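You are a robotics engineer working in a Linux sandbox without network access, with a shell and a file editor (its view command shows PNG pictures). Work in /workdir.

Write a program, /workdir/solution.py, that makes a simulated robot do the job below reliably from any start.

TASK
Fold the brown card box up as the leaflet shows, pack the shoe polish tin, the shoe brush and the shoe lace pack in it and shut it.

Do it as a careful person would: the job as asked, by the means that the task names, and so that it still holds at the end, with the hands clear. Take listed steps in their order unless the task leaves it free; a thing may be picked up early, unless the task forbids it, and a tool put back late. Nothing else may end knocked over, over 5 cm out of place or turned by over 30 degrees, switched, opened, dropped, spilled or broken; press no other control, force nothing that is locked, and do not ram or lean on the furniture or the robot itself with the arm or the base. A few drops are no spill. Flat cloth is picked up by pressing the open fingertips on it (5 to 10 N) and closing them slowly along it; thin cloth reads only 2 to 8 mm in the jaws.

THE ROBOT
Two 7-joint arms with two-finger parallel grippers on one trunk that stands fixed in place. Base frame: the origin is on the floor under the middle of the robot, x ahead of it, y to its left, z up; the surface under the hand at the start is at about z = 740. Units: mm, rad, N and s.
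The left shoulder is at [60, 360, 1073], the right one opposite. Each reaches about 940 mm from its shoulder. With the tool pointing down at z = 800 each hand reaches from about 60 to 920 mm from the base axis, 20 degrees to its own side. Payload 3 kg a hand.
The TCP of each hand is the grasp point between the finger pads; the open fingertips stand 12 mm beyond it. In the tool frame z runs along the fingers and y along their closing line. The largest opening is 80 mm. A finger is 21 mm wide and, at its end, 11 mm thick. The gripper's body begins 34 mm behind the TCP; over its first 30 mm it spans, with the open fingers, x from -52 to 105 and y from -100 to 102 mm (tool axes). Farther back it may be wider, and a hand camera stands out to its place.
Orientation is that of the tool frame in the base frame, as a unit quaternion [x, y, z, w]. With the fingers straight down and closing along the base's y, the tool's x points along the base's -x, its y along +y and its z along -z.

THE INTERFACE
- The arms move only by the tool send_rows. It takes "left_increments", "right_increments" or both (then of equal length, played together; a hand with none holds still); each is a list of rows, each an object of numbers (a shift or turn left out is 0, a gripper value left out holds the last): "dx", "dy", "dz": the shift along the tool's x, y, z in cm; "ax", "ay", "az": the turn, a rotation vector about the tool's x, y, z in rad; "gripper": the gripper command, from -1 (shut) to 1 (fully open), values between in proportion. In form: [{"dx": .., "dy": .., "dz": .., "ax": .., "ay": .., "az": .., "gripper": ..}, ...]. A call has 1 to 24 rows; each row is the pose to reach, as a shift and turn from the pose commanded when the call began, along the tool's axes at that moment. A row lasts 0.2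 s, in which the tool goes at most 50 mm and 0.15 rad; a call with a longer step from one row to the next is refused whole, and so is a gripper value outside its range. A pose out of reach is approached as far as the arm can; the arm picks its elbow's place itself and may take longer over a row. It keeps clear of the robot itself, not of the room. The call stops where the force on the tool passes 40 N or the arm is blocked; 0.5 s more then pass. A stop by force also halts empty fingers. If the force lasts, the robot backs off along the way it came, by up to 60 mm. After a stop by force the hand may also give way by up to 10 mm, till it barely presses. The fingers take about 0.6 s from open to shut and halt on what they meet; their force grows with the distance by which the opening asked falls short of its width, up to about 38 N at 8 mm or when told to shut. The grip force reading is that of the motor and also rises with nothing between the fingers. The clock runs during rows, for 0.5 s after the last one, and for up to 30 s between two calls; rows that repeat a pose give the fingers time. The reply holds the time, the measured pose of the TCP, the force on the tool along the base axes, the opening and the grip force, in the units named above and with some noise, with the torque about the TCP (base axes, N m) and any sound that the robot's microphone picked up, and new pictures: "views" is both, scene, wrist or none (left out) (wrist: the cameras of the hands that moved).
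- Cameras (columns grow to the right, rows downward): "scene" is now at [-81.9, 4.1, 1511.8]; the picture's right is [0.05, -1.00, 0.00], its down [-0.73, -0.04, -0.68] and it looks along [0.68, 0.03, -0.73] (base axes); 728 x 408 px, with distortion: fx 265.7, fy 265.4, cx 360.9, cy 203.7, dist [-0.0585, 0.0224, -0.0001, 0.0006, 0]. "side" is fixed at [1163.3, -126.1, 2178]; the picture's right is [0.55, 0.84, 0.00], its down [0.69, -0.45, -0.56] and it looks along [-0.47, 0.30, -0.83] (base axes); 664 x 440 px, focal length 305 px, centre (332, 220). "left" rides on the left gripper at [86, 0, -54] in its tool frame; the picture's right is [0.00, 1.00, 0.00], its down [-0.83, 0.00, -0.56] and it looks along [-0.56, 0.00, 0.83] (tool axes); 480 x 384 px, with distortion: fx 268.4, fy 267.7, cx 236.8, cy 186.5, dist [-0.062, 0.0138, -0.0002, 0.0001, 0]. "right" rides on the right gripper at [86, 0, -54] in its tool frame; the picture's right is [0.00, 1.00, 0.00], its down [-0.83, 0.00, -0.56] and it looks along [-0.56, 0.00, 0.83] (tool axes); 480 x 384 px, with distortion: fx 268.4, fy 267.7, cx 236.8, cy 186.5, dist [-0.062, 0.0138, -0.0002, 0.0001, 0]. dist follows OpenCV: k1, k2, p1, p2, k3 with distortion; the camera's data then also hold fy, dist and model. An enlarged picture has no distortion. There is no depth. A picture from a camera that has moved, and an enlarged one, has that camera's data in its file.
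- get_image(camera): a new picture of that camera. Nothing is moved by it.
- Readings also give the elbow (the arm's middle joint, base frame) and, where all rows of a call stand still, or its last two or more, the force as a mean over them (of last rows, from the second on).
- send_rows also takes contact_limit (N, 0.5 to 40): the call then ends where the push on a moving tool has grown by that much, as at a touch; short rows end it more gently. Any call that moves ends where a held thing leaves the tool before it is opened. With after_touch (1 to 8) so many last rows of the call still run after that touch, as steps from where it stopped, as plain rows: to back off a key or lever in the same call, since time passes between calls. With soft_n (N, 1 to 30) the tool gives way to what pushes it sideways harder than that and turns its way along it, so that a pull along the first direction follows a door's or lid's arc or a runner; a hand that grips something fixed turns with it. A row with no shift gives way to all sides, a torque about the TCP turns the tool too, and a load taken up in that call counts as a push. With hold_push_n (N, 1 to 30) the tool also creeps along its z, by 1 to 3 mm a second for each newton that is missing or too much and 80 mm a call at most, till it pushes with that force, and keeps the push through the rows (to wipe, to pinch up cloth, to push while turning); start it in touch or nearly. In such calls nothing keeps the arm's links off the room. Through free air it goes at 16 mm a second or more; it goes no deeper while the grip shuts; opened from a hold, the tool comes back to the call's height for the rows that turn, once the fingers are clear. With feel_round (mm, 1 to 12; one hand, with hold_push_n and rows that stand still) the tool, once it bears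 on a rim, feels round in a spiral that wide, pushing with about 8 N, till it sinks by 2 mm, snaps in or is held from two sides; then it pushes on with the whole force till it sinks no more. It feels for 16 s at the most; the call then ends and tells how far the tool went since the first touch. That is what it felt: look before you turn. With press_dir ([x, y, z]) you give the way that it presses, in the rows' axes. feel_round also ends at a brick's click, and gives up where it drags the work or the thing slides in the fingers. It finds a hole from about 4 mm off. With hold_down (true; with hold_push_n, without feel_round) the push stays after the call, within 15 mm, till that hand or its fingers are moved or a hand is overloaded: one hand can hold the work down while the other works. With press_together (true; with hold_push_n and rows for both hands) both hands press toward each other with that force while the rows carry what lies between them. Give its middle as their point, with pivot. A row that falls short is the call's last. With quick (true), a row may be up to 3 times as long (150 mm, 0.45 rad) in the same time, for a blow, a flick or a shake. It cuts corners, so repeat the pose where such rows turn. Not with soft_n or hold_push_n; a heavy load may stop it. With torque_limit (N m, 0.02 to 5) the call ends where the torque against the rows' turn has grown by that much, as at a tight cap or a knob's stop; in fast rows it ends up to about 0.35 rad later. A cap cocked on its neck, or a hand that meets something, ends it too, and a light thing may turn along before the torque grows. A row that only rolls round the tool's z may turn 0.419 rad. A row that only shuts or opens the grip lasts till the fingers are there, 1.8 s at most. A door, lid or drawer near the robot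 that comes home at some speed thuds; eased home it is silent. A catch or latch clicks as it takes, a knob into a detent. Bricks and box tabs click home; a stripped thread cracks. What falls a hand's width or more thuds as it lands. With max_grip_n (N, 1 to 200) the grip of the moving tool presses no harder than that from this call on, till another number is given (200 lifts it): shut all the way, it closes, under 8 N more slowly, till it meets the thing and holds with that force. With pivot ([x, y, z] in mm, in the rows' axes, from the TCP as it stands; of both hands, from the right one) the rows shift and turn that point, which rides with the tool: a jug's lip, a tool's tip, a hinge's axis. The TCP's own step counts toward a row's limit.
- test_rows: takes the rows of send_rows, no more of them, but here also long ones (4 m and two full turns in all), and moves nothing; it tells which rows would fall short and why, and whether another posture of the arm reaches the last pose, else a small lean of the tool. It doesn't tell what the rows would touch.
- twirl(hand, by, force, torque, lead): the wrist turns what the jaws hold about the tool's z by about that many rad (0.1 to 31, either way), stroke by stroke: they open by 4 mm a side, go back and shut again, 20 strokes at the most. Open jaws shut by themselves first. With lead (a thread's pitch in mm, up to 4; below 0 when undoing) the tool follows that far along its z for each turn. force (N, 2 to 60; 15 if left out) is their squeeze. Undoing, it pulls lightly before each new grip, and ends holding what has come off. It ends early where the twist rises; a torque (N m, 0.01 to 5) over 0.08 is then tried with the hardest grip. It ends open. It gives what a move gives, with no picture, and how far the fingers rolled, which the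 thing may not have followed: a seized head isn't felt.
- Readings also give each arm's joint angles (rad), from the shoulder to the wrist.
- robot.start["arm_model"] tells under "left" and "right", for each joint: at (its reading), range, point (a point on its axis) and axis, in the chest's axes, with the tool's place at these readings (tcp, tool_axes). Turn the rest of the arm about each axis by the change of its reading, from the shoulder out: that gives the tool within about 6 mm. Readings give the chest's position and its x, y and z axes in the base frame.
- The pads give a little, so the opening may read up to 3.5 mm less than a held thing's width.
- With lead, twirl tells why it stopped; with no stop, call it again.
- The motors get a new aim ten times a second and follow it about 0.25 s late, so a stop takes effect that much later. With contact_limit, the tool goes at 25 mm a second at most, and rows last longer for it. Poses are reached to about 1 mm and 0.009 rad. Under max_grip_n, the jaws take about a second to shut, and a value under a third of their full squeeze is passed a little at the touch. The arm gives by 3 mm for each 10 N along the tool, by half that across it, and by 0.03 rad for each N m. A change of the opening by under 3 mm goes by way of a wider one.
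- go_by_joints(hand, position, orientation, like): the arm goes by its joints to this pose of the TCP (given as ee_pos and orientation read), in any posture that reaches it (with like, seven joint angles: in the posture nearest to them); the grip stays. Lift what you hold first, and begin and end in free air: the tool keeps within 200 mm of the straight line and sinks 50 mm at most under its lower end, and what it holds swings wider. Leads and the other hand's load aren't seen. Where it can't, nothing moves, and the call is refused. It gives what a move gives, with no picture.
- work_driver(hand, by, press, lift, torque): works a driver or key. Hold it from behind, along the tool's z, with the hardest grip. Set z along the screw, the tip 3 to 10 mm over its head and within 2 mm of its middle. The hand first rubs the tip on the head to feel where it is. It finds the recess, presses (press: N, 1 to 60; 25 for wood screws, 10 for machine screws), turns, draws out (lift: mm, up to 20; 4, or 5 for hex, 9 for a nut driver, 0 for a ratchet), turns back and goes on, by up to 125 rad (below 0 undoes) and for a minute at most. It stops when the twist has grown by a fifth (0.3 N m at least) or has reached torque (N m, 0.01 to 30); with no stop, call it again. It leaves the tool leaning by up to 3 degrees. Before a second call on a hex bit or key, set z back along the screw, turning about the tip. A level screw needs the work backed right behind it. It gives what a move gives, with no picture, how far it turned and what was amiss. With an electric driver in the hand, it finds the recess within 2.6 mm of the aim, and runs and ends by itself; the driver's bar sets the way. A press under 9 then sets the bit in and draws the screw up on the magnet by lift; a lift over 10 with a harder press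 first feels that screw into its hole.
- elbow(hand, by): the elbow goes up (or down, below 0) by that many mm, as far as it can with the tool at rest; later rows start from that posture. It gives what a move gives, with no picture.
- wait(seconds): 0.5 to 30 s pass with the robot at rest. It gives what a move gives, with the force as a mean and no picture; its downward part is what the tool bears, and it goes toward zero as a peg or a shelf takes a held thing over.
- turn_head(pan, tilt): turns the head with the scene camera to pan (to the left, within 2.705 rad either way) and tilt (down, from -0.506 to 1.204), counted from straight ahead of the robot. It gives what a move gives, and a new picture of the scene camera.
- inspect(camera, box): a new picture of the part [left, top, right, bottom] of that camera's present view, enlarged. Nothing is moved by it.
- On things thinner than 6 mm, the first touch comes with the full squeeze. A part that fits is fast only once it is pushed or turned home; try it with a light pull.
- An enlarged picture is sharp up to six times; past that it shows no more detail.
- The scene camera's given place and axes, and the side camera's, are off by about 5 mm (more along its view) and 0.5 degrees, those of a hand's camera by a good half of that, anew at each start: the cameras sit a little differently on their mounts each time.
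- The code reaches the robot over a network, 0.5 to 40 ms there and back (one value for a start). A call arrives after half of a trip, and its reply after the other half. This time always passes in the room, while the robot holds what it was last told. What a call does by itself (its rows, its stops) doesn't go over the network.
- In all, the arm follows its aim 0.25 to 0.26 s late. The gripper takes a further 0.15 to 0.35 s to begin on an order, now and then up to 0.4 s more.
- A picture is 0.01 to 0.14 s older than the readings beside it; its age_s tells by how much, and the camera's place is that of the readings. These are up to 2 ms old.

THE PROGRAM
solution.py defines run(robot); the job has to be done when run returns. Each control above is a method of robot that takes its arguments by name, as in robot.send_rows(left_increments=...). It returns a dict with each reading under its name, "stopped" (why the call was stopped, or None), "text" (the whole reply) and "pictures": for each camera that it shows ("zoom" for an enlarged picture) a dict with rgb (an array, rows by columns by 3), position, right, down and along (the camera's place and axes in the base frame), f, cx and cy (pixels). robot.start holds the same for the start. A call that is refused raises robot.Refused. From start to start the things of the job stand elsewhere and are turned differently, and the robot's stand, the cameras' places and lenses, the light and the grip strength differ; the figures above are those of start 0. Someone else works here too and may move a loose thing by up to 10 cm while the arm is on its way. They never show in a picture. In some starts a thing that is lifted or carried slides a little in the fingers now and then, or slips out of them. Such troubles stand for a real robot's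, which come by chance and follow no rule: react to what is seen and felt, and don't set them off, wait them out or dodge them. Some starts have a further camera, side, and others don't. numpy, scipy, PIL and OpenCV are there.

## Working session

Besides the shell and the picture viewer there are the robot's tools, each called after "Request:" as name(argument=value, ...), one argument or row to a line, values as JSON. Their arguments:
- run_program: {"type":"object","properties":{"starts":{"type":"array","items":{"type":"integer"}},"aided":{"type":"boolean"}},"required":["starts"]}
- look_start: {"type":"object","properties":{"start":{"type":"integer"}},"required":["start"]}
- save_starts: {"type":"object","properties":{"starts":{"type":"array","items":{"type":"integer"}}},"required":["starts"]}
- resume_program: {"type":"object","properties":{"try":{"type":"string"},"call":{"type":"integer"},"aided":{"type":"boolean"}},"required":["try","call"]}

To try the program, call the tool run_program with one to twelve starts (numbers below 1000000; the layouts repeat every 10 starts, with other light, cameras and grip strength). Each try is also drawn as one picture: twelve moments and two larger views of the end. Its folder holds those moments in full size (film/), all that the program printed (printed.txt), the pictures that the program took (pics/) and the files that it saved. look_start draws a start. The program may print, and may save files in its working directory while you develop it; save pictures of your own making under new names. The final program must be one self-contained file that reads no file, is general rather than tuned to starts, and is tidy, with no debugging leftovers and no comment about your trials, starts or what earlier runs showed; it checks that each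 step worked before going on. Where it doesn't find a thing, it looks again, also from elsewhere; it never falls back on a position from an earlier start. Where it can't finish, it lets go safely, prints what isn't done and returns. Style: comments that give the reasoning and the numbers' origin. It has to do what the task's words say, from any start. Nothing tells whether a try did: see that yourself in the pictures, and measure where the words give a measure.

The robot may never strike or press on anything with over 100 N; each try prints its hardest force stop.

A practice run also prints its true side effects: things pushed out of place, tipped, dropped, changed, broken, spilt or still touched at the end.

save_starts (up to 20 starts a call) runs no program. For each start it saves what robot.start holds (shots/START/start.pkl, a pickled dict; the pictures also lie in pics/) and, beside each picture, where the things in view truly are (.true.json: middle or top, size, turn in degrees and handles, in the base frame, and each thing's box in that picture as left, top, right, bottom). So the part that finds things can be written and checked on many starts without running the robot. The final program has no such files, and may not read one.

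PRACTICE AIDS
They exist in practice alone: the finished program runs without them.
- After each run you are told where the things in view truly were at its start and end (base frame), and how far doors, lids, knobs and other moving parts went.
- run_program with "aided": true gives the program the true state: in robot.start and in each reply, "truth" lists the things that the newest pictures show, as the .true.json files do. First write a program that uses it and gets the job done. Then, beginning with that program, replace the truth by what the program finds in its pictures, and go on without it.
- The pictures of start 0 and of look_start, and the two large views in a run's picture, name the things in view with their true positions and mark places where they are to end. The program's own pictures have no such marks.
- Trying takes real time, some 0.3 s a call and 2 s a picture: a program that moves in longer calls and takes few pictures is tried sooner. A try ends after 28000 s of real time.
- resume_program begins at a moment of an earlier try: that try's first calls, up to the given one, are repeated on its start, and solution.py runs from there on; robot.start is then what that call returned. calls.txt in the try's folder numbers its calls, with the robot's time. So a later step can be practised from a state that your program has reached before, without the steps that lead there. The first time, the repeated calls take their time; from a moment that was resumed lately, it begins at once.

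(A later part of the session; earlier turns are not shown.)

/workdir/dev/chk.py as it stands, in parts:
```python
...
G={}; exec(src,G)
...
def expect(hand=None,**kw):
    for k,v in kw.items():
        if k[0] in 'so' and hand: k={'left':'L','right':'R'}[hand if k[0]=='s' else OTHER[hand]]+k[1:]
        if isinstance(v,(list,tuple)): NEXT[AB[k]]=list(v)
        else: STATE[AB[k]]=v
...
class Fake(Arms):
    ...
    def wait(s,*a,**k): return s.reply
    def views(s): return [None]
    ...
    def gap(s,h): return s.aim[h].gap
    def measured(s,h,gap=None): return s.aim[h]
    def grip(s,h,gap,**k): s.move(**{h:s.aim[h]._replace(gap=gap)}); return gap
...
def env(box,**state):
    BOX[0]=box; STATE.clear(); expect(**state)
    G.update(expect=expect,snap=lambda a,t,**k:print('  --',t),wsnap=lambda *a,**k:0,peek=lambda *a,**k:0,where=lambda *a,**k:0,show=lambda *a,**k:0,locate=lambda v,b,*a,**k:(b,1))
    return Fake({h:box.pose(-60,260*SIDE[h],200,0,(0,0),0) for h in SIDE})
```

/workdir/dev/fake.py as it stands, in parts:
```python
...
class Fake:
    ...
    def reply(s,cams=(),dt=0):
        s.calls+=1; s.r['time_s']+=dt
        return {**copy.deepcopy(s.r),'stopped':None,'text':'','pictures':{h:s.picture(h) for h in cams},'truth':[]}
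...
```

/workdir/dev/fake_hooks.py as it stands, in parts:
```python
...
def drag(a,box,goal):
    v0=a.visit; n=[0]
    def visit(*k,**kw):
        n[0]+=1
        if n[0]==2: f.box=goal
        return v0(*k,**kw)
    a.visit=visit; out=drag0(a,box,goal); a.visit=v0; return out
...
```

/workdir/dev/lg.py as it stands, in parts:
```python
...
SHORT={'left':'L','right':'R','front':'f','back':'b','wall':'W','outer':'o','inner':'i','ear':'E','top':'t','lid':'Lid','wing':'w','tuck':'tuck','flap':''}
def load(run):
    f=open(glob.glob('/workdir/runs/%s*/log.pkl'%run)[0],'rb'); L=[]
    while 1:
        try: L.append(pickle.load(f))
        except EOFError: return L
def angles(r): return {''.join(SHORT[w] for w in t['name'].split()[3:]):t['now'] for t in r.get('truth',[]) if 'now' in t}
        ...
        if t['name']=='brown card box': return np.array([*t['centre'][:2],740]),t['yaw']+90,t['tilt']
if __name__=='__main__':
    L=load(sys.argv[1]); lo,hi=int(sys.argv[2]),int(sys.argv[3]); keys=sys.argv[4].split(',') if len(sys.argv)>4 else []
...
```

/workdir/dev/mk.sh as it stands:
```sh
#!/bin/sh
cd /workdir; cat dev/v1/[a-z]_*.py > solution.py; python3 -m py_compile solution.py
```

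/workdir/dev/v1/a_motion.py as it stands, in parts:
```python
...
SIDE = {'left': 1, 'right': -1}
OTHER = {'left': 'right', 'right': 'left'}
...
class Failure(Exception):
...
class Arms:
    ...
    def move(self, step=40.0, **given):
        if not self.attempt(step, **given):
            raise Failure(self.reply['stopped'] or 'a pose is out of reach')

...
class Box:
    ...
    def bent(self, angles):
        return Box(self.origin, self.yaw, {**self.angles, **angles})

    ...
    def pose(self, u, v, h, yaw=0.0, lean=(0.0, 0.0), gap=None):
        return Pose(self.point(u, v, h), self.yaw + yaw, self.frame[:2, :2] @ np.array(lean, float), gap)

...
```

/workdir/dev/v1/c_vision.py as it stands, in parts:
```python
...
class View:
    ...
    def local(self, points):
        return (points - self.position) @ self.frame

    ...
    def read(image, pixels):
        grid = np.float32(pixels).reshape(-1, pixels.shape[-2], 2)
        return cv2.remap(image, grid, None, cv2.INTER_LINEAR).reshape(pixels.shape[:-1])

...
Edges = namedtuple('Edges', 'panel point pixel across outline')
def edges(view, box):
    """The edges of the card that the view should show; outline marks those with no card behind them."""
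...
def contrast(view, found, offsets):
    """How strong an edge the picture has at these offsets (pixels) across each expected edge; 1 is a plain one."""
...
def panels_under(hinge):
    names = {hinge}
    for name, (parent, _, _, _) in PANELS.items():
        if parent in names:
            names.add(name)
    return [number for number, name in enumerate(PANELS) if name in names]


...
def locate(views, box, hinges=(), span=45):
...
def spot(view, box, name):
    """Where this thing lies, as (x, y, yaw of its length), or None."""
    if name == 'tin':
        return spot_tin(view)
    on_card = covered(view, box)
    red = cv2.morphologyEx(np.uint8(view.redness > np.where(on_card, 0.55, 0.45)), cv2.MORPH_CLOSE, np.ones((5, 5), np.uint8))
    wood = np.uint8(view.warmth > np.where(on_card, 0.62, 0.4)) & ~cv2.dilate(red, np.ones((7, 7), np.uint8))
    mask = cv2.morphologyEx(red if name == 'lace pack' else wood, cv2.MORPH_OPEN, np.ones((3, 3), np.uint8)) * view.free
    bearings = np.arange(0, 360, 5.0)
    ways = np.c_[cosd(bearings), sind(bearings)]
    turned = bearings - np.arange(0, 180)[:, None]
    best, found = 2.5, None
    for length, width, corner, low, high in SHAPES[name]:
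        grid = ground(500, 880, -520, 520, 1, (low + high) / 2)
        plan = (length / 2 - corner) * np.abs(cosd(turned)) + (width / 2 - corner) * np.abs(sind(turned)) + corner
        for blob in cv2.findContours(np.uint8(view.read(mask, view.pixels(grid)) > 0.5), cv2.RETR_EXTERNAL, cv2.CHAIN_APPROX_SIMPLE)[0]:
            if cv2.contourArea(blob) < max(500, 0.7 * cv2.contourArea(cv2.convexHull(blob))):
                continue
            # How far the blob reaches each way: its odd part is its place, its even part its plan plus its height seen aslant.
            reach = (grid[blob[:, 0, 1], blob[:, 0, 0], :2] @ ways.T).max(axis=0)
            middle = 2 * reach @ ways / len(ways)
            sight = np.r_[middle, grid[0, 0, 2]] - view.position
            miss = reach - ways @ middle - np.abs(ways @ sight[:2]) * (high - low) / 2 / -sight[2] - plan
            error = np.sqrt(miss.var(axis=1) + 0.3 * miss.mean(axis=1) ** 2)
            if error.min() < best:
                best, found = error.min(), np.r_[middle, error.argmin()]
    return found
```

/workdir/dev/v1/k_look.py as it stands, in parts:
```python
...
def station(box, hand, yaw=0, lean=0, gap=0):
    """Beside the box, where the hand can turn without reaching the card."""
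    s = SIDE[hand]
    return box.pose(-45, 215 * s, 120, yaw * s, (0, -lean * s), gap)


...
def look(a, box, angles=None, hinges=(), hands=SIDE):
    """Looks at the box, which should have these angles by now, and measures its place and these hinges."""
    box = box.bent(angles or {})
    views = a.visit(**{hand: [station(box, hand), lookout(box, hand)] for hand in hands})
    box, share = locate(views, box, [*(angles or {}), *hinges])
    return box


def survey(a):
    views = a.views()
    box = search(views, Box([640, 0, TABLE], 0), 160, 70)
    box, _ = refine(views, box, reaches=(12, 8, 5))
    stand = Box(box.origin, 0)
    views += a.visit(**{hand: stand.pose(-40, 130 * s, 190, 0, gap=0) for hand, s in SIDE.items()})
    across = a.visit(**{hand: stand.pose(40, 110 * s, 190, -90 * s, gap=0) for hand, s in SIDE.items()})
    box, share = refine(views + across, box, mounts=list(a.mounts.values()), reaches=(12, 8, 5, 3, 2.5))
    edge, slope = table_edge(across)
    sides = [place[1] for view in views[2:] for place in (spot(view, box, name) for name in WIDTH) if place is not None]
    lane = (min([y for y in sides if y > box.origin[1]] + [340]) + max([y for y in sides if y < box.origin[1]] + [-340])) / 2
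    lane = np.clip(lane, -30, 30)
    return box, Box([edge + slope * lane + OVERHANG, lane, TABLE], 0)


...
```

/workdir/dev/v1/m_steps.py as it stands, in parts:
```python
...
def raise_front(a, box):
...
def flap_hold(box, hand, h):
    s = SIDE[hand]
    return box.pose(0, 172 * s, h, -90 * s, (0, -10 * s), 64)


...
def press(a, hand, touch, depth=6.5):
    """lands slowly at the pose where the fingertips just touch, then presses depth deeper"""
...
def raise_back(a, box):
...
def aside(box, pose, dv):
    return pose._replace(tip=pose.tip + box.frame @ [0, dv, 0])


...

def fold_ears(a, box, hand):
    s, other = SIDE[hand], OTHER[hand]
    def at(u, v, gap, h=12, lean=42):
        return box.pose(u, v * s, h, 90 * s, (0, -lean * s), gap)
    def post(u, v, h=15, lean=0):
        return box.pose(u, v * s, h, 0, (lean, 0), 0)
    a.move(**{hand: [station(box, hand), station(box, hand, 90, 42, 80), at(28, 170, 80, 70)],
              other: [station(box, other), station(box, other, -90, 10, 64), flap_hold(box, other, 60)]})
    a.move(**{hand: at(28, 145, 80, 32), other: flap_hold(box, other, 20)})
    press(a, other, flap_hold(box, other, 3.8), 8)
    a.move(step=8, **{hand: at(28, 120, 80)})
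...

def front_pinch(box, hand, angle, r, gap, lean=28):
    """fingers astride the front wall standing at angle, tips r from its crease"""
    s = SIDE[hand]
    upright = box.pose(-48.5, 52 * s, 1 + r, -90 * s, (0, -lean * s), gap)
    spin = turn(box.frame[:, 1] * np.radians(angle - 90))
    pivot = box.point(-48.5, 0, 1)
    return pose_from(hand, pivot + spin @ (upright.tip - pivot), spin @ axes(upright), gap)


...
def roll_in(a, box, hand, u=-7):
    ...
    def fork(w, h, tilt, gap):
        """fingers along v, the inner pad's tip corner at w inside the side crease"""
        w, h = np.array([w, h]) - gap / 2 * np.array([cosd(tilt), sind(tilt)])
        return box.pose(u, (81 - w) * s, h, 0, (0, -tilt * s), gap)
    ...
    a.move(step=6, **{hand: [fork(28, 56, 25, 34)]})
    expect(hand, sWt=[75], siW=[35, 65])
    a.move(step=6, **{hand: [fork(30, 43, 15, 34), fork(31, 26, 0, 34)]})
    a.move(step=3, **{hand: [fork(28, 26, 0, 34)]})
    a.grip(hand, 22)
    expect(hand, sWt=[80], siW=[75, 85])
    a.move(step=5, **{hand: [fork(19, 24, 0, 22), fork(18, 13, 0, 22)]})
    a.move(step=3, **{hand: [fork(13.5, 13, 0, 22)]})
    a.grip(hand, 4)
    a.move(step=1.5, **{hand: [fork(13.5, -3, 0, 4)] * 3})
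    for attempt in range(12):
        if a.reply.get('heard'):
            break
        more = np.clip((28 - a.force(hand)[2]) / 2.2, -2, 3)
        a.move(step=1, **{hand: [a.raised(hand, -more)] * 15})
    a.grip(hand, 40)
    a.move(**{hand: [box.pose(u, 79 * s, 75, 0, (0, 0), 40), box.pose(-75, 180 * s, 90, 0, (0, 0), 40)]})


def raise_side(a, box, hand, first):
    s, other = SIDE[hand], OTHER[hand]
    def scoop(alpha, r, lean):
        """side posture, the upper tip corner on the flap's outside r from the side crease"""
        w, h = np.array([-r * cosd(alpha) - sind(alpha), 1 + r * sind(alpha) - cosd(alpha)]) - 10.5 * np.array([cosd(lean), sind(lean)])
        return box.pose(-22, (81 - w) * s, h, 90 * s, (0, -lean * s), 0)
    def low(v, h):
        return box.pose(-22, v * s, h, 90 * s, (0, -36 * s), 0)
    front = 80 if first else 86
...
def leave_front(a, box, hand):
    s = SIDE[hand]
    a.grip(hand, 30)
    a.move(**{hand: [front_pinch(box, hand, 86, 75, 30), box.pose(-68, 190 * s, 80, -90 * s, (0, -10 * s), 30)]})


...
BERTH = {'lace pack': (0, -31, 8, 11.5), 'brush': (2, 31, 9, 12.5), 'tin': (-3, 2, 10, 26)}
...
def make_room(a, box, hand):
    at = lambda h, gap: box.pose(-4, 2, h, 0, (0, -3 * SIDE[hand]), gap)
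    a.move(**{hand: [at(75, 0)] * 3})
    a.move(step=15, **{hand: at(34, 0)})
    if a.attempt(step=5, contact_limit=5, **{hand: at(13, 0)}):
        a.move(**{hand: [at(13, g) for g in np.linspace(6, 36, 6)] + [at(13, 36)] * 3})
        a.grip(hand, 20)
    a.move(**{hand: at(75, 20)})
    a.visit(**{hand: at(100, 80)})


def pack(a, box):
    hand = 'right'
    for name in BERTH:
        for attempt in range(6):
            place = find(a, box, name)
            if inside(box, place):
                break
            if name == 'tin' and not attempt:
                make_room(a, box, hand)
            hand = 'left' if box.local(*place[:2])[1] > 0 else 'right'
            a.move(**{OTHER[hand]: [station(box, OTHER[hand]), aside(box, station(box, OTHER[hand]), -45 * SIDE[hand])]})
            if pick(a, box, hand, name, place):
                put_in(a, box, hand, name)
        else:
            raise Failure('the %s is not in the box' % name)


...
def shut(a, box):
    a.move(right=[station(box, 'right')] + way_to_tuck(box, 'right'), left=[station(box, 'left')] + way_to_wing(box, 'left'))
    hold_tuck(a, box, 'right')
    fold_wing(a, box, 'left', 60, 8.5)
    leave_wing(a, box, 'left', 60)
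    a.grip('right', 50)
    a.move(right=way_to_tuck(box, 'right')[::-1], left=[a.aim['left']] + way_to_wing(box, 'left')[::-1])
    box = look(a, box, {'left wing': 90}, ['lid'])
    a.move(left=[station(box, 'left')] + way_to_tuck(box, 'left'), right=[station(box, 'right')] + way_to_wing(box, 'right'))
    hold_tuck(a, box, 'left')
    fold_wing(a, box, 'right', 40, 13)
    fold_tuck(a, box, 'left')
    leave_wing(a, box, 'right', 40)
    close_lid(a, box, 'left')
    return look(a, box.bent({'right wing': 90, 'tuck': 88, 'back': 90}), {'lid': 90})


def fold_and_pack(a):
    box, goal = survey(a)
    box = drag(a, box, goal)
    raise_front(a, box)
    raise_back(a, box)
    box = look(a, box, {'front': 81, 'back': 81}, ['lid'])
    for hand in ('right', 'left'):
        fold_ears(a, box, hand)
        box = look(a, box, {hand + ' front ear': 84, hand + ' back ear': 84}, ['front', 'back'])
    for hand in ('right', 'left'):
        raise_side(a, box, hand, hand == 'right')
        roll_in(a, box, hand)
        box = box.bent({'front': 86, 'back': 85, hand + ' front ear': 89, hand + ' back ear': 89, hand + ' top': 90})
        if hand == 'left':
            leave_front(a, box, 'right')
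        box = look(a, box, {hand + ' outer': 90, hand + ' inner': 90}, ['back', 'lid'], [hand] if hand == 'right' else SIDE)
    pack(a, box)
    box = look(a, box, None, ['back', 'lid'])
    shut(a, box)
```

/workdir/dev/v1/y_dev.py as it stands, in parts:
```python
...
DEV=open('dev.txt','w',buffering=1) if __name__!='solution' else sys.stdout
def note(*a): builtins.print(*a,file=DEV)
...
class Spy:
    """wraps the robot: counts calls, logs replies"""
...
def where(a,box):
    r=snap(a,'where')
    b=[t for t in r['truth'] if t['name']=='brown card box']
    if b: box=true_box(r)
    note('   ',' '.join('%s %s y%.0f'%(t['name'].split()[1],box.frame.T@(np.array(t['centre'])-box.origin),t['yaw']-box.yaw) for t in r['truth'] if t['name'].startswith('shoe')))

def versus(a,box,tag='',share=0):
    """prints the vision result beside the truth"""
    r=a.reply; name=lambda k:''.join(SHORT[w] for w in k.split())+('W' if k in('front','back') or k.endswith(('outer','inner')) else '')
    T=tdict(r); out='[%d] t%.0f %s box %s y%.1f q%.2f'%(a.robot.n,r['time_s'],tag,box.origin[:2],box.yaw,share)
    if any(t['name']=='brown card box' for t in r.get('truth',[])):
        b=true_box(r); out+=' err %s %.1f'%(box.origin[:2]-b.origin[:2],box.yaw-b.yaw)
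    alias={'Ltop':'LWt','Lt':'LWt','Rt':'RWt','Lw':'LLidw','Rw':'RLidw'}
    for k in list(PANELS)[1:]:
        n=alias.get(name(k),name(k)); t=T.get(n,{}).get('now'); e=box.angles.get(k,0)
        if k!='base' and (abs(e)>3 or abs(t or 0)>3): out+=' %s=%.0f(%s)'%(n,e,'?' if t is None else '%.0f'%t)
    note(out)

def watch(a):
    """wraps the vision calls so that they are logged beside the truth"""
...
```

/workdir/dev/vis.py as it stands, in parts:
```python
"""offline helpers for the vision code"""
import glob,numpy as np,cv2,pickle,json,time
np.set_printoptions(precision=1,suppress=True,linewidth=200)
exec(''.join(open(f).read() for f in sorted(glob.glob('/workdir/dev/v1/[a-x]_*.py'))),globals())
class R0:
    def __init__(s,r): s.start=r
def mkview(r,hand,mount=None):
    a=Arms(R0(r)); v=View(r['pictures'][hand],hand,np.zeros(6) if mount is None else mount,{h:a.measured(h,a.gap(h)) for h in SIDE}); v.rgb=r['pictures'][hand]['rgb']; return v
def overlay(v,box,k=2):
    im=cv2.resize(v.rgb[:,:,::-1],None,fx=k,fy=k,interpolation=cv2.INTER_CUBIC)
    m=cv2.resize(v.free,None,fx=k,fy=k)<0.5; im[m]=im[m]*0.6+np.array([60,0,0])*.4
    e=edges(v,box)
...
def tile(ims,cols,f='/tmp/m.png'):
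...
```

View /tmp/m.png

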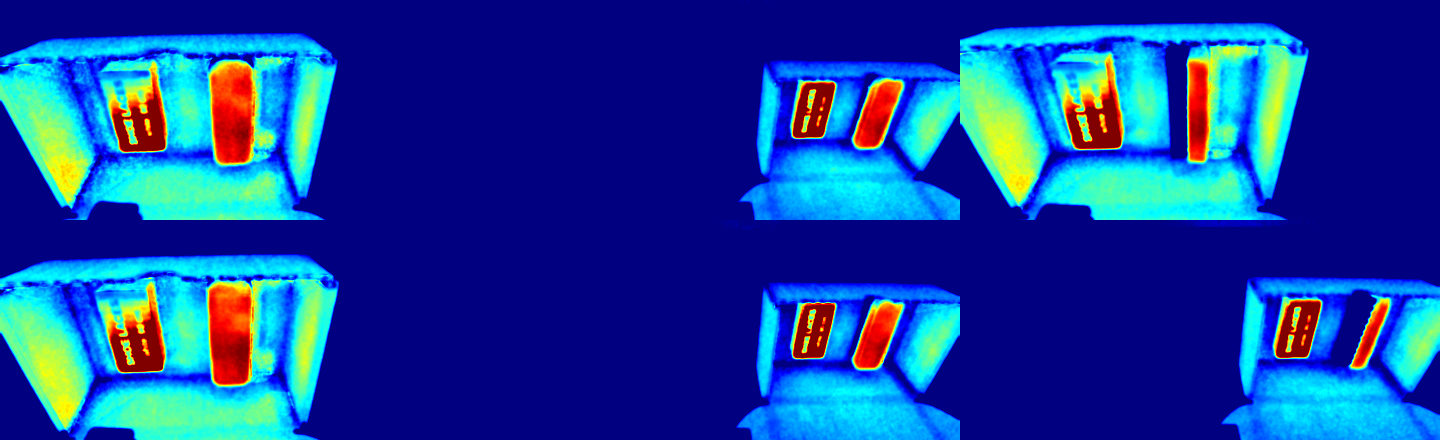

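```bash
cd /workdir; cp dev/v1/m_steps.py dev/m_steps_046.py; python3 - <<'E'
import re
p='dev/v1/c_vision.py'; s=open(p).read()
s=s.replace("wood = np.uint8(view.warmth > np.where(on_card, 0.62, 0.4)) &","wood = np.uint8(np.where(on_card, view.warmth + 0.27 * view.light > 0.6, view.warmth > 0.4)) &")
open(p,'w').write(s)
p='dev/v1/m_steps.py'; s=open(p).read()
i=s.index("def fold_ears"); j=s.index("def front_pinch")
s=s[:i]+'''def hook_ears(a, box, hand, ears):
    s = SIDE[hand]
    def at(u, v, gap, h=12, lean=42):
        return box.pose(u, v * s, h, 90 * s, (0, -lean * s), gap)
    if 'back' in ears:
        a.move(**{hand: [at(28, 170, 80, 70), at(28, 145, 80, 32)]})
        a.move(step=8, **{hand: at(28, 120, 80)})
        expect(hand, sbE=[15])
        a.grip(hand, 30)
        expect(hand, sbE=[42, 70, 90])
        a.move(step=8, **{hand: [at(12, 108, 30), at(4, 96, 30, 16, 52)] + [at(4, 86, 30, 23, 60)] * 5})
        expect(hand, sbE=[47])
        a.move(step=25, **{hand: [at(0, 125, 30, 26, 56), at(0, 150, 30, 30)]})
    if 'front' in ears:
        a.move(step=25, **{hand: at(-76, 150, 0, 30)})
        expect(hand, sfE=[0, 25, 50, 72])
        a.move(step=8, **{hand: [at(-76, 120, 0), at(-48, 118, 0), at(-33, 108, 0)] + [at(-25, 96, 0, 14, 48)] * 4})
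        expect(hand, sfE=[36])
        a.move(step=25, **{hand: at(-42, 128, 0, 18)})
    a.move(step=25, **{hand: at(-68, 165, 0, 55, 20)})


# For each ear: the height and lean of the finger, its way round the ear's crease (u, v), and its way out.
SWEEP = {'back': (17, 19, [(27, 134), (26, 122), (18, 110), (14, 99), (13, 86), (16, 74), (22, 65), (32, 59)], [(14, 70), (9, 112)]),
         'front': (15, 0, [(-34, 148), (-36, 126), (-25, 112), (-14, 94), (-12, 76), (-16, 66), (-26, 56)], [(-12, 70), (-10, 112)])}


def sweep_ear(a, box, hand, ear):
    s = SIDE[hand]
    height, lean, way, back = SWEEP[ear]
    post = lambda u, v, h=height: box.pose(u, v * s, h, 0, (lean, 0), 0)
    a.move(step=25, **{hand: [post(0.7 * way[0][0], 158, 40), post(*way[0])]})
    expect(hand, **{'s' + ear[0] + 'E': [45, 62, 78, 92, 120, 138, 158] if ear == 'back' else [36, 52, 82, 105, 125, 155]})
    a.move(step=8, **{hand: [post(*point) for point in way[1:]]})
    a.wait(3)
    expect(hand, **{'s' + ear[0] + 'E': [120, 88]})
    a.move(step=15, **{hand: [post(*point) for point in back] + [post(0, 148, 20)]})


def fold_ears(a, box, hand):
    s, other = SIDE[hand], OTHER[hand]
    for attempt in range(4):
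        angle = {ear: box.angles.get('%s %s ear' % (hand, ear), 0) for ear in SWEEP}
        if min(angle.values()) > 81 - 2 * attempt:
            return box
        flat = [ear for ear in SWEEP if angle[ear] < 25]
        ready = station(box, hand, 90, 42, 80) if flat else station(box, hand)
        a.move(**{hand: [station(box, hand), ready], other: [station(box, other), station(box, other, -90, 10, 64), flap_hold(box, other, 60)]})
        press(a, other, flap_hold(box, other, 3.8), 8)
        if flat:
            hook_ears(a, box, hand, flat)
        a.move(**{hand: box.pose(-68, 165 * s, 55, 0, (10, 0), 0)})
        for ear in SWEEP:
            if angle[ear] < 81:
                sweep_ear(a, box, hand, ear)
        a.move(**{hand: box.pose(-10, 170 * s, 70, 0, (0, 0), 0), other: flap_hold(box, other, 60)})
        box = look(a, box.bent({'front': 73, 'back': 73}), {'%s %s ear' % (hand, ear): 87 for ear in SWEEP}, ['front', 'back'])
    raise Failure('the %s ears do not stay in' % hand)


'''+s[j:]
i=s.index("    a.grip(hand, 4)\n"); j=s.index("def raise_side")
s=s[:i]+'''    a.grip(hand, 0, max_grip_n=5)
    outward = box.frame @ [0, s, 0]
    pressed = fork(13.5, -3, 0, 4)
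    a.move(step=1.5, **{hand: [pressed._replace(tip=pressed.tip + 5 * outward, gap=0)] * 3})
    for attempt in range(16):
        if a.reply.get('heard'):
            break
        force = a.force(hand)
        shift = np.r_[np.clip(force[:2] / 5, -2, 2), -np.clip((28 - force[2]) / 2.2, -2, 3)]
        a.move(step=1, **{hand: [a.aim[hand]._replace(tip=a.aim[hand].tip + shift)] * 10})
    clicked = bool(a.reply.get('heard'))
    a.grip(hand, 40, max_grip_n=200)
    a.move(**{hand: [box.pose(u, 79 * s, 75, 0, (0, 0), 40), box.pose(-75, 180 * s, 90, 0, (0, 0), 40)]})
    return clicked


'''+s[j:]
s=s.replace('''        fold_ears(a, box, hand)
        box = look(a, box, {hand + ' front ear': 84, hand + ' back ear': 84}, ['front', 'back'])
''','''        box = fold_ears(a, box, hand)
''')
s=s.replace("['back', 'lid']","['back']").replace("{'front': 81, 'back': 81}, ['lid'])","{'front': 81, 'back': 81})").replace("{'left wing': 90}, ['lid'])","{'left wing': 90}, ['back'])")
s=s.replace('''            if name == 'tin' and not attempt:
                make_room(a, box, hand)
            hand = 'left' if box.local(*place[:2])[1] > 0 else 'right'
            a.move(**{OTHER[hand]: [station(box, OTHER[hand]), aside(box, station(box, OTHER[hand]), -45 * SIDE[hand])]})
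''','''            hand = 'left' if box.local(*place[:2])[1] > 0 else 'right'
            a.move(**{hand: station(box, hand), OTHER[hand]: [station(box, OTHER[hand]), aside(box, station(box, OTHER[hand]), -45 * SIDE[hand])]})
            if name == 'tin' and not attempt:
                make_room(a, box, hand)
''').replace("    hand = 'right'\n    for name in BERTH","    for name in BERTH")
s=s.replace("    a.move(**{hand: [at(75, 0)] * 3})\n","    a.move(**{hand: [at(100, 0), at(75, 0)]})\n")
s=s.replace('''    a.move(**{hand: at(75, 20)})
    a.visit(**{hand: at(100, 80)})
''','''    a.move(**{hand: [at(75, 20), at(100, 80)]})
''')
open(p,'w').write(s)
p='dev/v1/k_look.py'; s=open(p).read()
s=s.replace("box, share = locate(views, box, [*(angles or {}), *hinges])","box, share = locate(views, box, [*(angles or {}), *hinges], 95)")
open(p,'w').write(s)
p='dev/v1/y_dev.py'; s=open(p).read()
s+='''
def resume(robot, shut_hands=()):
    """finds the try and call that this run resumes, and restores mounts and the last located box"""
    import glob,os
    t=robot.start['time_s']; best=None
    for f in sorted(glob.glob('/workdir/runs/*/log.pkl')):
        if int(f.split('/')[3][:3])<46: continue
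        fh=open(f,'rb')
        while 1:
            try: n,name,c,kw,r=pickle.load(fh)
            except Exception: break
            if 'time_s' in r and 'left_ee_pos' in r:
                d=abs(r['time_s']-t)*0.05+sum(np.abs(np.array(r[h+'_ee_pos'])-robot.start[h+'_ee_pos']).sum() for h in SIDE)
                if best is None or d<best[0]-0.3: best=(d,os.path.dirname(f),n)
    d,run,n=best
    locs=[f for f in sorted(glob.glob(run+'/loc_*.pkl')) if int(f[-7:-4])<=n]
    L=pickle.load(open(locs[-1],'rb')); a=Arms(Spy(robot,n)); a.mounts=L['mounts']
    r=pickle.load(open(locs[-1].replace('loc_','rep_'),'rb')); a.reply=r
    box,_=locate(a.views(),Box(*L['box']),*L['args'])
    pickle.dump(L,open('loc_%03d.pkl'%n,'wb')); pickle.dump(r,open('rep_%03d.pkl'%n,'wb'))
    a.reply=robot.start
    note('resumed',run,n,'%.1f'%d); watch(a)
    if not shut_hands: a.wait(1.5)
    a.aim={h:a.measured(h,0 if h in shut_hands else a.gap(h)) for h in SIDE}
    return a,box,n
'''
open(p,'w').write(s)
E
cat > /tmp/c.py <<'E'
import sys; sys.path.insert(0,'/workdir/dev')
from chk import *
box=Box([584,15,740],0)
FING[0]=-2
a=env(box,fW=80,bW=80)
a.aim['left']=G['lookout'](box,'left'); a.aim['right']=G['lookout'](box,'right')
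G['look']=lambda a,box,ang,*k:box.bent(ang)
G['fold_ears'](a,box,'right')
E
python3 /tmp/c.py; cat dev/fake.py | head -40
```

```text
fold_ears:3 L.tip+/LiW -5@1.0; L.tip+/table -6@1.0; L.tip-/LiW -5@1.0; L.tip-/table -6@1.0
hook_ears:7 R.body/Rw 3@3.0; R.tip+/RbE -3@1.0
sweep_ear:15 R.block/Lid -0@7.0; R.block/Rw -0@7.0; R.cam/RfE 2@6.5; R.cam/fW -3@7.0; R.root/RbE -2@4.0; R.tip+/RbE -3@4.0
sweep_ear:16 R.body/RfE -1@3.0; R.cam/RfE 2@0.2; R.cam/fW 1@0.2; R.tip+/RbE -2@1.0
sweep_ear:18 R.root/RfE -2@2.5; R.tip+/RfE -5@4.0
sweep_ear:19 R.root/RfE -2@0.8; R.tip+/RfE -2@1.0
"""Kinematic stand-in for the robot, for smoke tests: integrates rows, paints the model box. usage: python3 dev/fake.py [shot]"""
import sys,os,pickle,copy,json,numpy as np,cv2
from scipy.spatial.transform import Rotation as Rot
sys.path.insert(0,'/workdir'); import solution as S
class Refused(Exception): pass
class Fake:
    Refused=Refused
    def __init__(s,shot):
        s.start=pickle.load(open(f'/workdir/shots/{shot}/start.pkl','rb')); s.r={k:copy.deepcopy(v) for k,v in s.start.items() if k!='pictures'}
        J=json.load(open(f'/workdir/shots/{shot}/pics/000_scene.true.json')); J=J if isinstance(J,list) else J.get('things',J)
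        b=[t for t in J if t['name']=='brown card box'][0]; s.box=S.Box([*b['centre'][:2],740],b['yaw']+90); s.calls=0; s.pics=0
        s.things={n:[*t['centre'][:2],t['yaw']] for t in J for n in S.WIDTH if t['name'].startswith('shoe') and t['name'].endswith(n)}
        s.start['pictures']={h:s.picture(h) for h in S.SIDE}
    def picture(s,h):
        F=Rot.from_quat(s.r[h+'_orientation']).as_matrix(); p=dict(s.start['pictures'][h]); s.pics+=1
        p.update(position=np.array(s.r[h+'_ee_pos'])+F@[86,0,-54],right=F@[0,1,0],down=F@[-.829,0,-.559],along=F@[-.559,0,.829])
        v=S.View(p,h,np.zeros(6),{}); im=np.full(p['rgb'].shape,(150,140,125),np.uint8)
        def paint(P,c):
            P=np.array(P,float); P=np.concatenate([np.linspace(a,b,12) for a,b in zip(P,np.roll(P,-1,0))]); L=v.local(P); L[:,2]=np.maximum(L[:,2],.3*np.linalg.norm(L,axis=1))
            cv2.fillPoly(im,[np.int32(v.lens(L)*16)],c,cv2.LINE_AA,4)
        paint([(510,-480,740),(960,-480,740),(960,480,740),(510,480,740)],(115,125,140))
        def things():
          for n,(x,y,yaw) in s.things.items():
            t=S.SHAPES[n][0] if n!='tin' else S.Shape(50,50,25,0,19); a=np.arange(0,360,15.)+7.5
            o=np.c_[(t.length/2-t.corner)*np.sign(S.cosd(a))+t.corner*S.cosd(a),(t.width/2-t.corner)*np.sign(S.sind(a))+t.corner*S.sind(a),0*a]@S.turn([0,0,np.radians(yaw)]).T
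            for z in np.linspace(t.low,t.high,8): paint(o+[x,y,740+z],{'tin':(25,25,25),'brush':(160,110,60),'lace pack':(200,50,50)}[n])
            if n=='tin': paint(o*21.5/25+[x,y,759],(200,160,60)); paint(o*19.5/25+[x,y,759],(25,25,25))
        L=[(np.c_[o,np.zeros(len(o))]@sp.T+sh,sp) for (_,_,_,o),sp,sh in zip(S.PANELS.values(),*S.placed(s.box))]
        for P,sp in sorted(L,key=lambda x:-np.linalg.norm(x[0].mean(0)-v.position)): paint(P,tuple(int(c*(.75+.25*sp[:,2]@[.3,.5,.8])) for c in (180,160,137)))
        things(); p['rgb']=im; return p
    def reply(s,cams=(),dt=0):
        s.calls+=1; s.r['time_s']+=dt
        return {**copy.deepcopy(s.r),'stopped':None,'text':'','pictures':{h:s.picture(h) for h in cams},'truth':[]}
    def send_rows(s,views=None,**k):
        hands=[h for h in S.SIDE if h+'_increments' in k]
        assert len({len(k[h+'_increments']) for h in hands})==1
        for h in hands:
            rows=k[h+'_increments']; assert 1<=len(rows)<=24; json.dumps(rows,allow_nan=False)
            F=Rot.from_quat(s.r[h+'_orientation']); P=np.array(s.r[h+'_ee_pos']); d0=np.zeros(3); r0=Rot.identity()
            for w in rows:
```

```bash
cd /workdir; sed -i "s/'back': (17, 19, /'back': (17, 17, /; s/(22, 65), (32, 59)\]/(22, 65), (31, 59)]/; s/\[post(0, 148, 20)\]/[post(6, 148, 28)]/" dev/v1/m_steps.py
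python3 - <<'E'
p='/workdir/dev/v1/m_steps.py'; s=open(p).read()
i=s.index("def fold_and_pack")
s=s[:i]+'''def fold_side(a, box, hand):
    raise_side(a, box, hand, hand == 'right')
    if not roll_in(a, box, hand):
        raise Failure('the tab of the %s wall did not click in' % hand)
    box = box.bent({'front': 86, 'back': 85, hand + ' front ear': 89, hand + ' back ear': 89, hand + ' top': 90})
    if hand == 'left':
        leave_front(a, box, 'right')
    return look(a, box, {hand + ' outer': 90, hand + ' inner': 90}, ['back'], [hand] if hand == 'right' else SIDE)


def fold_and_pack(a):
    box, goal = survey(a)
    box = drag(a, box, goal)
    raise_front(a, box)
    raise_back(a, box)
    box = look(a, box, {'front': 81, 'back': 81})
    for hand in ('right', 'left'):
        box = fold_ears(a, box, hand)
    for hand in ('right', 'left'):
        box = fold_side(a, box, hand)
    pack(a, box)
    box = look(a, box, None, ['back'])
    shut(a, box)
'''
open(p,'w').write(s)
E
cat > dev/v1/z_run.py <<'E'

def run(robot):
    t=robot.start['time_s']
    try:
        if t<1:
            a=Arms(Spy(robot,0)); watch(a); fold_and_pack(a); return
        a,box,n=resume(robot,('left','right') if 200<t<300 else ())
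        box=box.bent({'lid':0})
        if n<70:
            for hand in ('right','left'): box=fold_ears(a,box,hand)
            for hand in ('right','left'): box=fold_side(a,box,hand)
        elif n<120:
            note(roll_in(a,box,'right'))
        else:
            pack(a,box); box=look(a,box,None,['back']); shut(a,box)
    except Failure as e:
        print('FAIL',a.robot.n,e)
        import traceback; traceback.print_exc(file=DEV)
E
sh dev/mk.sh; cat dev/fake_hooks.py; grep -E "^ *(57|104|148)\b" runs/046_start0/calls.txt runs/046_start3/calls.txt runs/046_start4/calls.txt | cut -c1-120
```

```text
drag0,look0,put0=S.drag,S.look,S.put_in
def drag(a,box,goal):
    v0=a.visit; n=[0]
    def visit(*k,**kw):
        n[0]+=1
        if n[0]==2: f.box=goal
        return v0(*k,**kw)
    a.visit=visit; out=drag0(a,box,goal); a.visit=v0; return out
def look(a,box,angles=None,*k,**kw):
    f.box=f.box.bent(box.bent(angles or {}).angles if False else {**{k_:v for k_,v in box.angles.items() if k_ not in f.box.angles},**(angles or {})}); return look0(a,box,angles,*k,**kw)
def put(a,box,hand,name):
    f.things[name]=[*f.box.point(*S.BERTH[name][:2])[:2],f.box.yaw]; return put0(a,box,hand,name)
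S.drag,S.look,S.put_in=drag,look,put
g0=S.Arms.grip
def grip(a,hand,gap,**k):
    out=g0(a,hand,gap,**k); return 48 if 'max_grip_n' in k and gap==0 else out
S.Arms.grip=grip
runs/046_start0/calls.txt:57 135.8 s send_rows
runs/046_start0/calls.txt:104 257.7 s send_rows
runs/046_start0/calls.txt:148 364.1 s wait
runs/046_start3/calls.txt:57 135.1 s send_rows
runs/046_start3/calls.txt:104 251.9 s send_rows
runs/046_start3/calls.txt:148 359.5 s send_rows
runs/046_start4/calls.txt:57 140.8 s send_rows
runs/046_start4/calls.txt:104 261.5 s send_rows
runs/046_start4/calls.txt:148 349.1 s send_rows
```

```bash
cd /workdir; cat >> dev/fake_hooks.py <<'E'
r0=S.roll_in
S.roll_in=lambda *k: r0(*k) or True
E
cd /tmp && mkdir -p fk && cd fk && time python3 /workdir/dev/fake.py 0 2>&1 | tail -12 | cut -c1-220
```

```text
[116] t264 ['look:4', 'fold_ears:17'] 5.8s box [583.2  19.9] y-0.0 q0.97 fW=81(?) bW=81(?) RbE=88(?)
FAIL 116 the right ears do not stay in
Traceback (most recent call last):
  File "/workdir/solution.py", line 1252, in run
    a=Arms(Spy(robot,0)); watch(a); fold_and_pack(a); return
                                    ~~~~~~~~~~~~~^^^
  File "/workdir/solution.py", line 1109, in fold_and_pack
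    box = fold_ears(a, box, hand)
  File "/workdir/solution.py", line 796, in fold_ears
    raise Failure('the %s ears do not stay in' % hand)
solution.Failure: the right ears do not stay in
calls 116 pictures 20 time 263.5
real	0m31.400s
user	0m30.574s
sys	0m0.900s
```

```bash
cd /workdir; cat > dev/ev.py <<'E'
"""re-runs locate on saved looks: ev.py RUNGLOB FILTER [span]"""
import sys; sys.path.insert(0,'/workdir/dev')
from vis import *
from lg import angles,SHORT
from multiprocessing import Pool
name=lambda k:''.join(SHORT[w] for w in k.split())+('W' if k in('front','back') or k.endswith(('outer','inner')) else '')
AL={'Lt':'LWt','Rt':'RWt','Lw':'LLidw','Rw':'RLidw'}
def job(f):
    L=pickle.load(open(f,'rb'))
    if not L['args'] or not any(sys.argv[2] in h for h in L['args'][0]): return
    r=pickle.load(open(f.replace('loc_','rep_'),'rb')); vs=[mkview(r,h,L['mounts'][h]) for h in SIDE if h in r['pictures']]
    H=[h for h in L['args'][0] if h!='lid' or sys.argv[2]=='lid']; b=Box(*L['box'])
    if sys.argv[2]!='lid': b=b.bent({'lid':0})
    t=time.process_time(); b,q=locate(vs,b,H,*map(float,sys.argv[3:])); T=angles(r)
    return '%s %s q%.2f %.0fs '%(f.split('/')[-2],f[-7:-4],q,time.process_time()-t)+' '.join('%s=%.0f(%s)'%(name(h),b.angles[h],'%.0f'%T[AL.get(name(h),name(h))] if AL.get(name(h),name(h)) in T else '?') for h in H)
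if __name__=='__main__':
    for o in Pool(4).map(job,sorted(glob.glob('/workdir/runs/%s/loc_*.pkl'%sys.argv[1]))):
        if o: print(o)
E
nproc; python3 dev/ev.py '046*' ear 95
```

```text
2
046_start0 077 q0.99 7s RfE=87(90) RbE=45(43) fW=71(?) bW=76(?)
046_start0 097 q0.98 7s LfE=-1(87) LbE=84(82) fW=71(?) bW=72(?)
046_start1 070 q0.98 7s RfE=84(86) RbE=85(83) fW=71(?) bW=71(?)
046_start1 090 q0.97 7s LfE=87(86) LbE=84(83) fW=71(?) bW=70(?)
046_start2 071 q0.98 7s RfE=89(92) RbE=79(77) fW=71(?) bW=77(?)
046_start2 091 q0.97 7s LfE=92(91) LbE=81(80) fW=71(?) bW=69(?)
046_start3 071 q0.97 7s RfE=90(92) RbE=79(77) fW=72(?) bW=77(?)
046_start3 091 q0.96 6s LfE=92(90) LbE=81(79) fW=71(?) bW=71(?)
046_start4 071 q0.98 7s RfE=84(87) RbE=85(83) fW=71(?) bW=71(?)
046_start4 091 q0.98 7s LfE=-1(91) LbE=81(79) fW=71(?) bW=70(?)
```

```bash
cd /workdir; cat > /tmp/t.py <<'E'
import sys; sys.path.insert(0,'/workdir/dev')
from vis import *
f='runs/046_start4/loc_091.pkl'; L=pickle.load(open(f,'rb')); r=pickle.load(open(f.replace('loc_','rep_'),'rb')); vs=[mkview(r,h,L['mounts'][h]) for h in SIDE]
b,q=locate(vs,Box(*L['box']).bent({'lid':0}),L['args'][0],45)
for hinge in ('left front ear','left back ear'):
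  mv=panels_under(hinge)
  for ang in range(-6,110,6):
    o=[]
    for v in vs:
        e=edges(v,b.bent({hinge:ang})); e=Edges(*(p[np.isin(e.panel,mv)] for p in e))
        c=np.minimum(contrast(v,e,np.arange(-1.5,1.6,.5)).max(1),2)-1 if len(e.panel) else np.zeros(0)
        o.append('%d/%d %.0f'%(len(c),e.outline.sum(),c.sum()))
    print(ang,o,end='; ')
  print()
tile([overlay(v,b)[100:600] for v in vs],2)
E
python3 /tmp/t.py
```

```text
-6 ['21/10 12', '10/5 7']; 0 ['21/10 5', '10/5 7']; 6 ['21/8 -1', '10/5 9']; 12 ['21/4 -6', '10/5 9']; 18 ['21/3 -7', '11/5 7']; 24 ['21/2 -9', '11/5 7']; 30 ['21/1 -10', '12/5 5']; 36 ['21/1 -11', '13/5 2']; 42 ['21/1 -9', '14/5 -1']; 48 ['21/1 -8', '15/5 -2']; 54 ['21/0 -4', '15/5 -2']; 60 ['21/0 -3', '16/5 -3']; 66 ['21/0 -2', '17/5 -3']; 72 ['21/0 4', '19/5 -4']; 78 ['21/0 5', '20/5 -5']; 84 ['21/0 2', '21/5 -4']; 90 ['21/0 17', '22/5 -1']; 96 ['21/0 14', '23/5 1']; 102 ['21/0 -3', '24/5 -1']; 108 ['21/0 -3', '25/6 -2']; 
-6 ['22/12 -16', '28/18 -22']; 0 ['22/12 -16', '28/18 -22']; 6 ['23/13 -18', '28/18 -20']; 12 ['23/13 -19', '28/18 -18']; 18 ['24/13 -20', '28/17 -18']; 24 ['24/13 -19', '28/17 -22']; 30 ['24/12 -19', '28/16 -22']; 36 ['37/13 -7', '40/16 -17']; 42 ['37/12 -5', '40/15 -16']; 48 ['39/14 -3', '40/15 -16']; 54 ['39/13 1', '40/14 -15']; 60 ['39/13 1', '40/14 -13']; 66 ['39/12 2', '40/13 -10']; 72 ['40/13 12', '40/13 2']; 78 ['40/13 37', '40/13 18']; 84 ['40/12 30', '40/13 17']; 90 ['40/12 16', '40/12 -2']; 96 ['40/12 4', '40/12 -6']; 102 ['40/12 -2', '40/12 -8']; 108 ['40/12 -3', '40/12 -7']; 
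```

View /tmp/m.png

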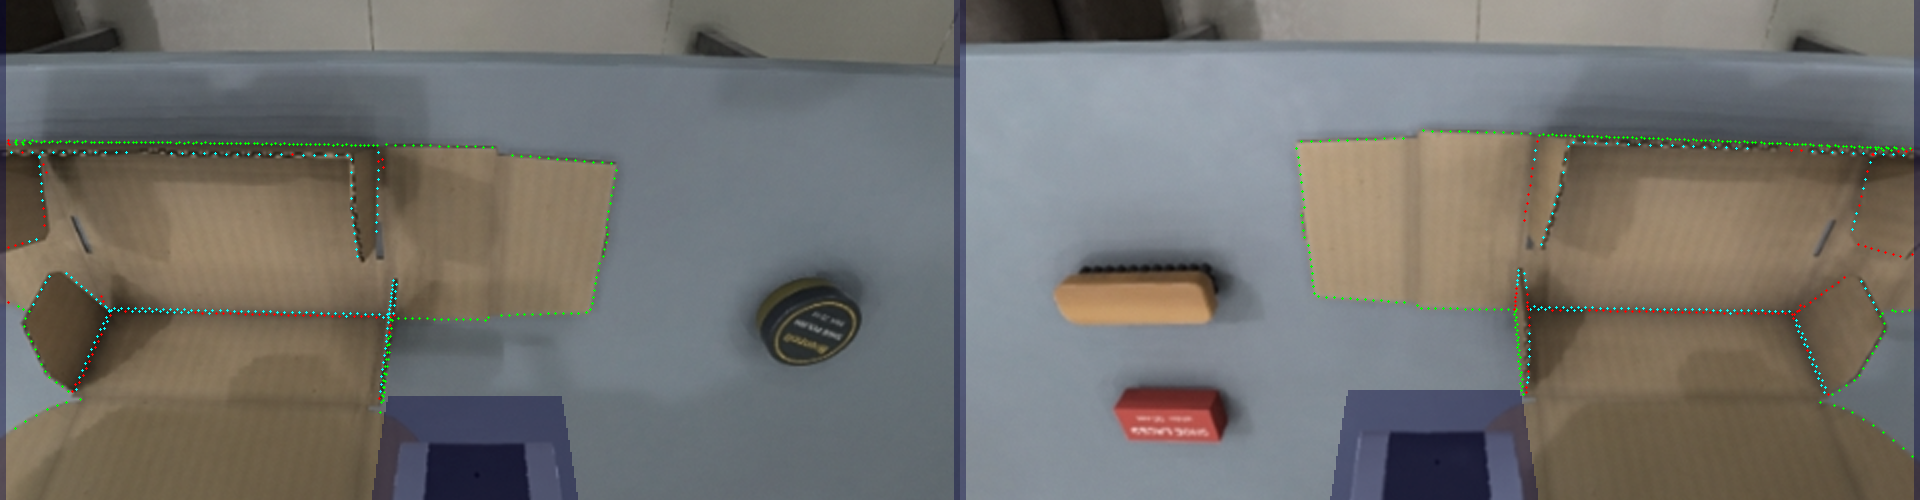

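```bash
cd /workdir; python3 - <<'E'
p='dev/v1/k_look.py'; s=open(p).read()
i=s.index("def look("); j=s.index("def survey")
s=s[:i]+'''def flank(box, hand):
    return box.pose(-20, 170 * SIDE[hand], 150, -90 * SIDE[hand], (0, 0), 0)


def look(a, box, angles=None, hinges=(), hands=SIDE):
    """Looks at the box, which should have these angles by now, and measures its place and these hinges."""
    angles = angles or {}
    box, views = box.bent(angles), []
    for post in (lookout, flank):
        views += a.visit(**{hand: [station(box, hand), post(box, hand)] for hand in hands})
        found, share = locate(views, box, [*angles, *hinges], 62)
        if share > 0.8 and all(abs(found.angles[hinge] - angle) < 7 for hinge, angle in angles.items()):
            break
    return found


'''+s[j:]
open(p,'w').write(s)
p='dev/v1/m_steps.py'; s=open(p).read()
s=s.replace("if angle[ear] < 25]","if angle[ear] < 50]")
s=s.replace("""hand + ' top': 90})""","""hand + ' top': 90, hand + ' inner': 90})""").replace("{hand + ' outer': 90, hand + ' inner': 90}","{hand + ' outer': 90}")
open(p,'w').write(s)
p='dev/v1/y_dev.py'; s=open(p).read()
s=s.replace("box,_=locate(a.views(),Box(*L['box']),*L['args'])","box,_=locate(a.views(),Box(*L['box']).bent({'lid':0}),*([[h for h in L['args'][0] if h!='lid']] if L['args'] else []))")
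open(p,'w').write(s)
p='dev/fake_hooks.py'; s=open(p).read()
s+='''l1=S.look
def look2(a,box,angles=None,*k,**kw): return l1(a,box,angles,*k,**kw).bent(angles or {})
S.look=look2
'''
open(p,'w').write(s)
E
sh dev/mk.sh; cd /tmp/fk; python3 /workdir/dev/fake.py 0 2>&1 | tail -4 | cut -c1-220
```

```text
[242] t498 ['look:6', 'shut:7'] 11.1s box [583.   19.9] y-0.0 q0.79 fW=86(?) bW=81(?) LfE=89(?) LbE=89(?) LoW=90(?) LWt=90(?) LiW=90(?) LLidw=77(?) RfE=89(?) RbE=89(?) RoW=90(?) RWt=90(?) RiW=90(?)
[269] t559 ['look:6', 'shut:14'] 1.1s box [582.9  19.9] y-0.0 q0.87 fW=86(?) bW=90(?) Lid=43(?) tuck=88(?) LfE=89(?) LbE=89(?) LoW=90(?) LWt=90(?) LiW=90(?) LLidw=90(?) RfE=89(?) RbE=89(?) RoW=90(?) RWt=90(?) RiW=90(?) R
[270] t563 ['look:6', 'shut:14'] 5.9s box [582.9  19.9] y-0.0 q0.66 fW=86(?) bW=90(?) Lid=43(?) tuck=88(?) LfE=89(?) LbE=89(?) LoW=90(?) LWt=90(?) LiW=90(?) LLidw=90(?) RfE=89(?) RbE=89(?) RoW=90(?) RWt=90(?) RiW=90(?) R
calls 270 pictures 39 time 563.3
```

Request:
resume_program(
  try="046_start4",
  call=148,
  aided=true,
)

```text
start 4: the program ran to its end; ended at 440 s after 46 calls; force stops 0; side effects: none; picture: runs/047_start4/film.png
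truly, at the start (base frame, mm): brown card box middle [645.0, 62.0, 741.0], turned -66.0 degrees; shoe polish tin middle [640.0, 306.0, 749.0], turned -111.0 degrees; brown card box inside top [649.0, 63.0, 742.0], turned -66.0 degrees; shoe brush middle [627.0, -278.0, 751.0], turned -88.0 degrees; shoe lace pack middle [725.0, -288.0, 749.0], turned -90.0 degrees; brown card box left inner wall middle [580.0, 211.0, 741.0], turned to -0.0 degrees (shut 90.0, open 0.0); brown card box left wall top middle [591.0, 186.0, 741.0], turned to -0.0 degrees (shut 90.0, open 0.0); brown card box left front ear middle [538.0, 123.0, 741.0], turned to -0.0 degrees (shut 90.0, open 0.0); brown card box left outer wall middle [602.0, 160.0, 741.0], turned to -0.0 degrees (shut 90.0, open 0.0); brown card box right front ear middle [618.0, -58.0, 741.0], turned to -0.0 degrees (shut 90.0, open 0.0); brown card box left back ear middle [672.0, 182.0, 741.0], turned to 0.0 degrees (shut 90.0, open 0.0); brown card box right inner wall middle [710.0, -88.0, 741.0], turned to -0.0 degrees (shut 90.0, open 0.0); brown card box right wall top middle [699.0, -62.0, 741.0], turned to -0.0 degrees (shut 90.0, open 0.0); brown card box front wall middle [577.0, 32.0, 741.0], turned to 0.0 degrees (shut 90.0, open 0.0); brown card box right outer wall middle [688.0, -36.0, 741.0], turned to -0.0 degrees (shut 90.0, open 0.0); brown card box left lid wing middle [745.0, 205.0, 741.0], turned to 0.0 degrees (shut 90.0, open 0.0)
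truly, at the end (base frame, mm): brown card box middle [596.0, 2.0, 741.0], turned -90.0 degrees; shoe polish tin middle [589.0, 0.0, 772.0], turned -115.0 degrees; brown card box inside top [600.0, 2.0, 742.0], turned -90.0 degrees; shoe brush middle [597.0, 31.0, 753.0], turned -180.0 degrees; shoe lace pack middle [595.0, -28.0, 751.0], turned 180.0 degrees; brown card box left lid wing middle [663.0, 94.0, 840.0], turned to -1.2 degrees (shut 90.0, open 0.0); brown card box right lid wing middle [660.0, -90.0, 840.0], turned to 2.7 degrees (shut 90.0, open 0.0); brown card box left wall top middle [597.0, 123.0, 777.0], turned to 37.7 degrees (shut 90.0, open 0.0); brown card box left inner wall middle [597.0, 103.0, 794.0], turned to 65.8 degrees (shut 90.0, open 0.0); brown card box right wall top middle [595.0, -119.0, 777.0], turned to 36.7 degrees (shut 90.0, open 0.0); brown card box right inner wall middle [595.0, -99.0, 794.0], turned to 67.5 degrees (shut 90.0, open 0.0); brown card box tuck flap middle [674.0, 2.0, 908.0], turned to -0.0 degrees (shut 90.0, open 0.0); brown card box left back ear middle [629.0, 84.0, 768.0], turned to 81.6 degrees (shut 90.0, open 0.0); brown card box right back ear middle [628.0, -80.0, 768.0], turned to 79.5 degrees (shut 90.0, open 0.0); brown card box left outer wall middle [597.0, 103.0, 758.0], turned to 40.3 degrees (shut 90.0, open 0.0); brown card box right outer wall middle [595.0, -98.0, 758.0], turned to 39.9 degrees (shut 90.0, open 0.0)
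truly, parts that move: brown card box left inner wall turns from 90 (shut) to 0 (open) degrees: -0 at the start, -0 to 113.6 on the way, 65.8 at the end; brown card box left wall top turns from 90 (shut) to 0 (open) degrees: -0 at the start, -0.5 to 70.7 on the way, 37.7 at the end; brown card box left front ear turns from 90 (shut) to 0 (open) degrees: -0 at the start, -3.4 to 155.8 on the way, 87.7 at the end; brown card box left outer wall turns from 90 (shut) to 0 (open) degrees: -0 at the start, -2.4 to 90.7 on the way, 40.3 at the end; brown card box right front ear turns from 90 (shut) to 0 (open) degrees: -0 at the start, -3.4 to 160.3 on the way, 89.4 at the end; brown card box left back ear turns from 90 (shut) to 0 (open) degrees: 0 at the start, -6.3 to 147.9 on the way, 81.6 at the end; brown card box right inner wall turns from 90 (shut) to 0 (open) degrees: -0 at the start, -0 to 116.7 on the way, 67.5 at the end; brown card box right wall top turns from 90 (shut) to 0 (open) degrees: -0 at the start, -0.5 to 71.3 on the way, 36.7 at the end
FAIL 194 the tin is nowhere to be seen
```

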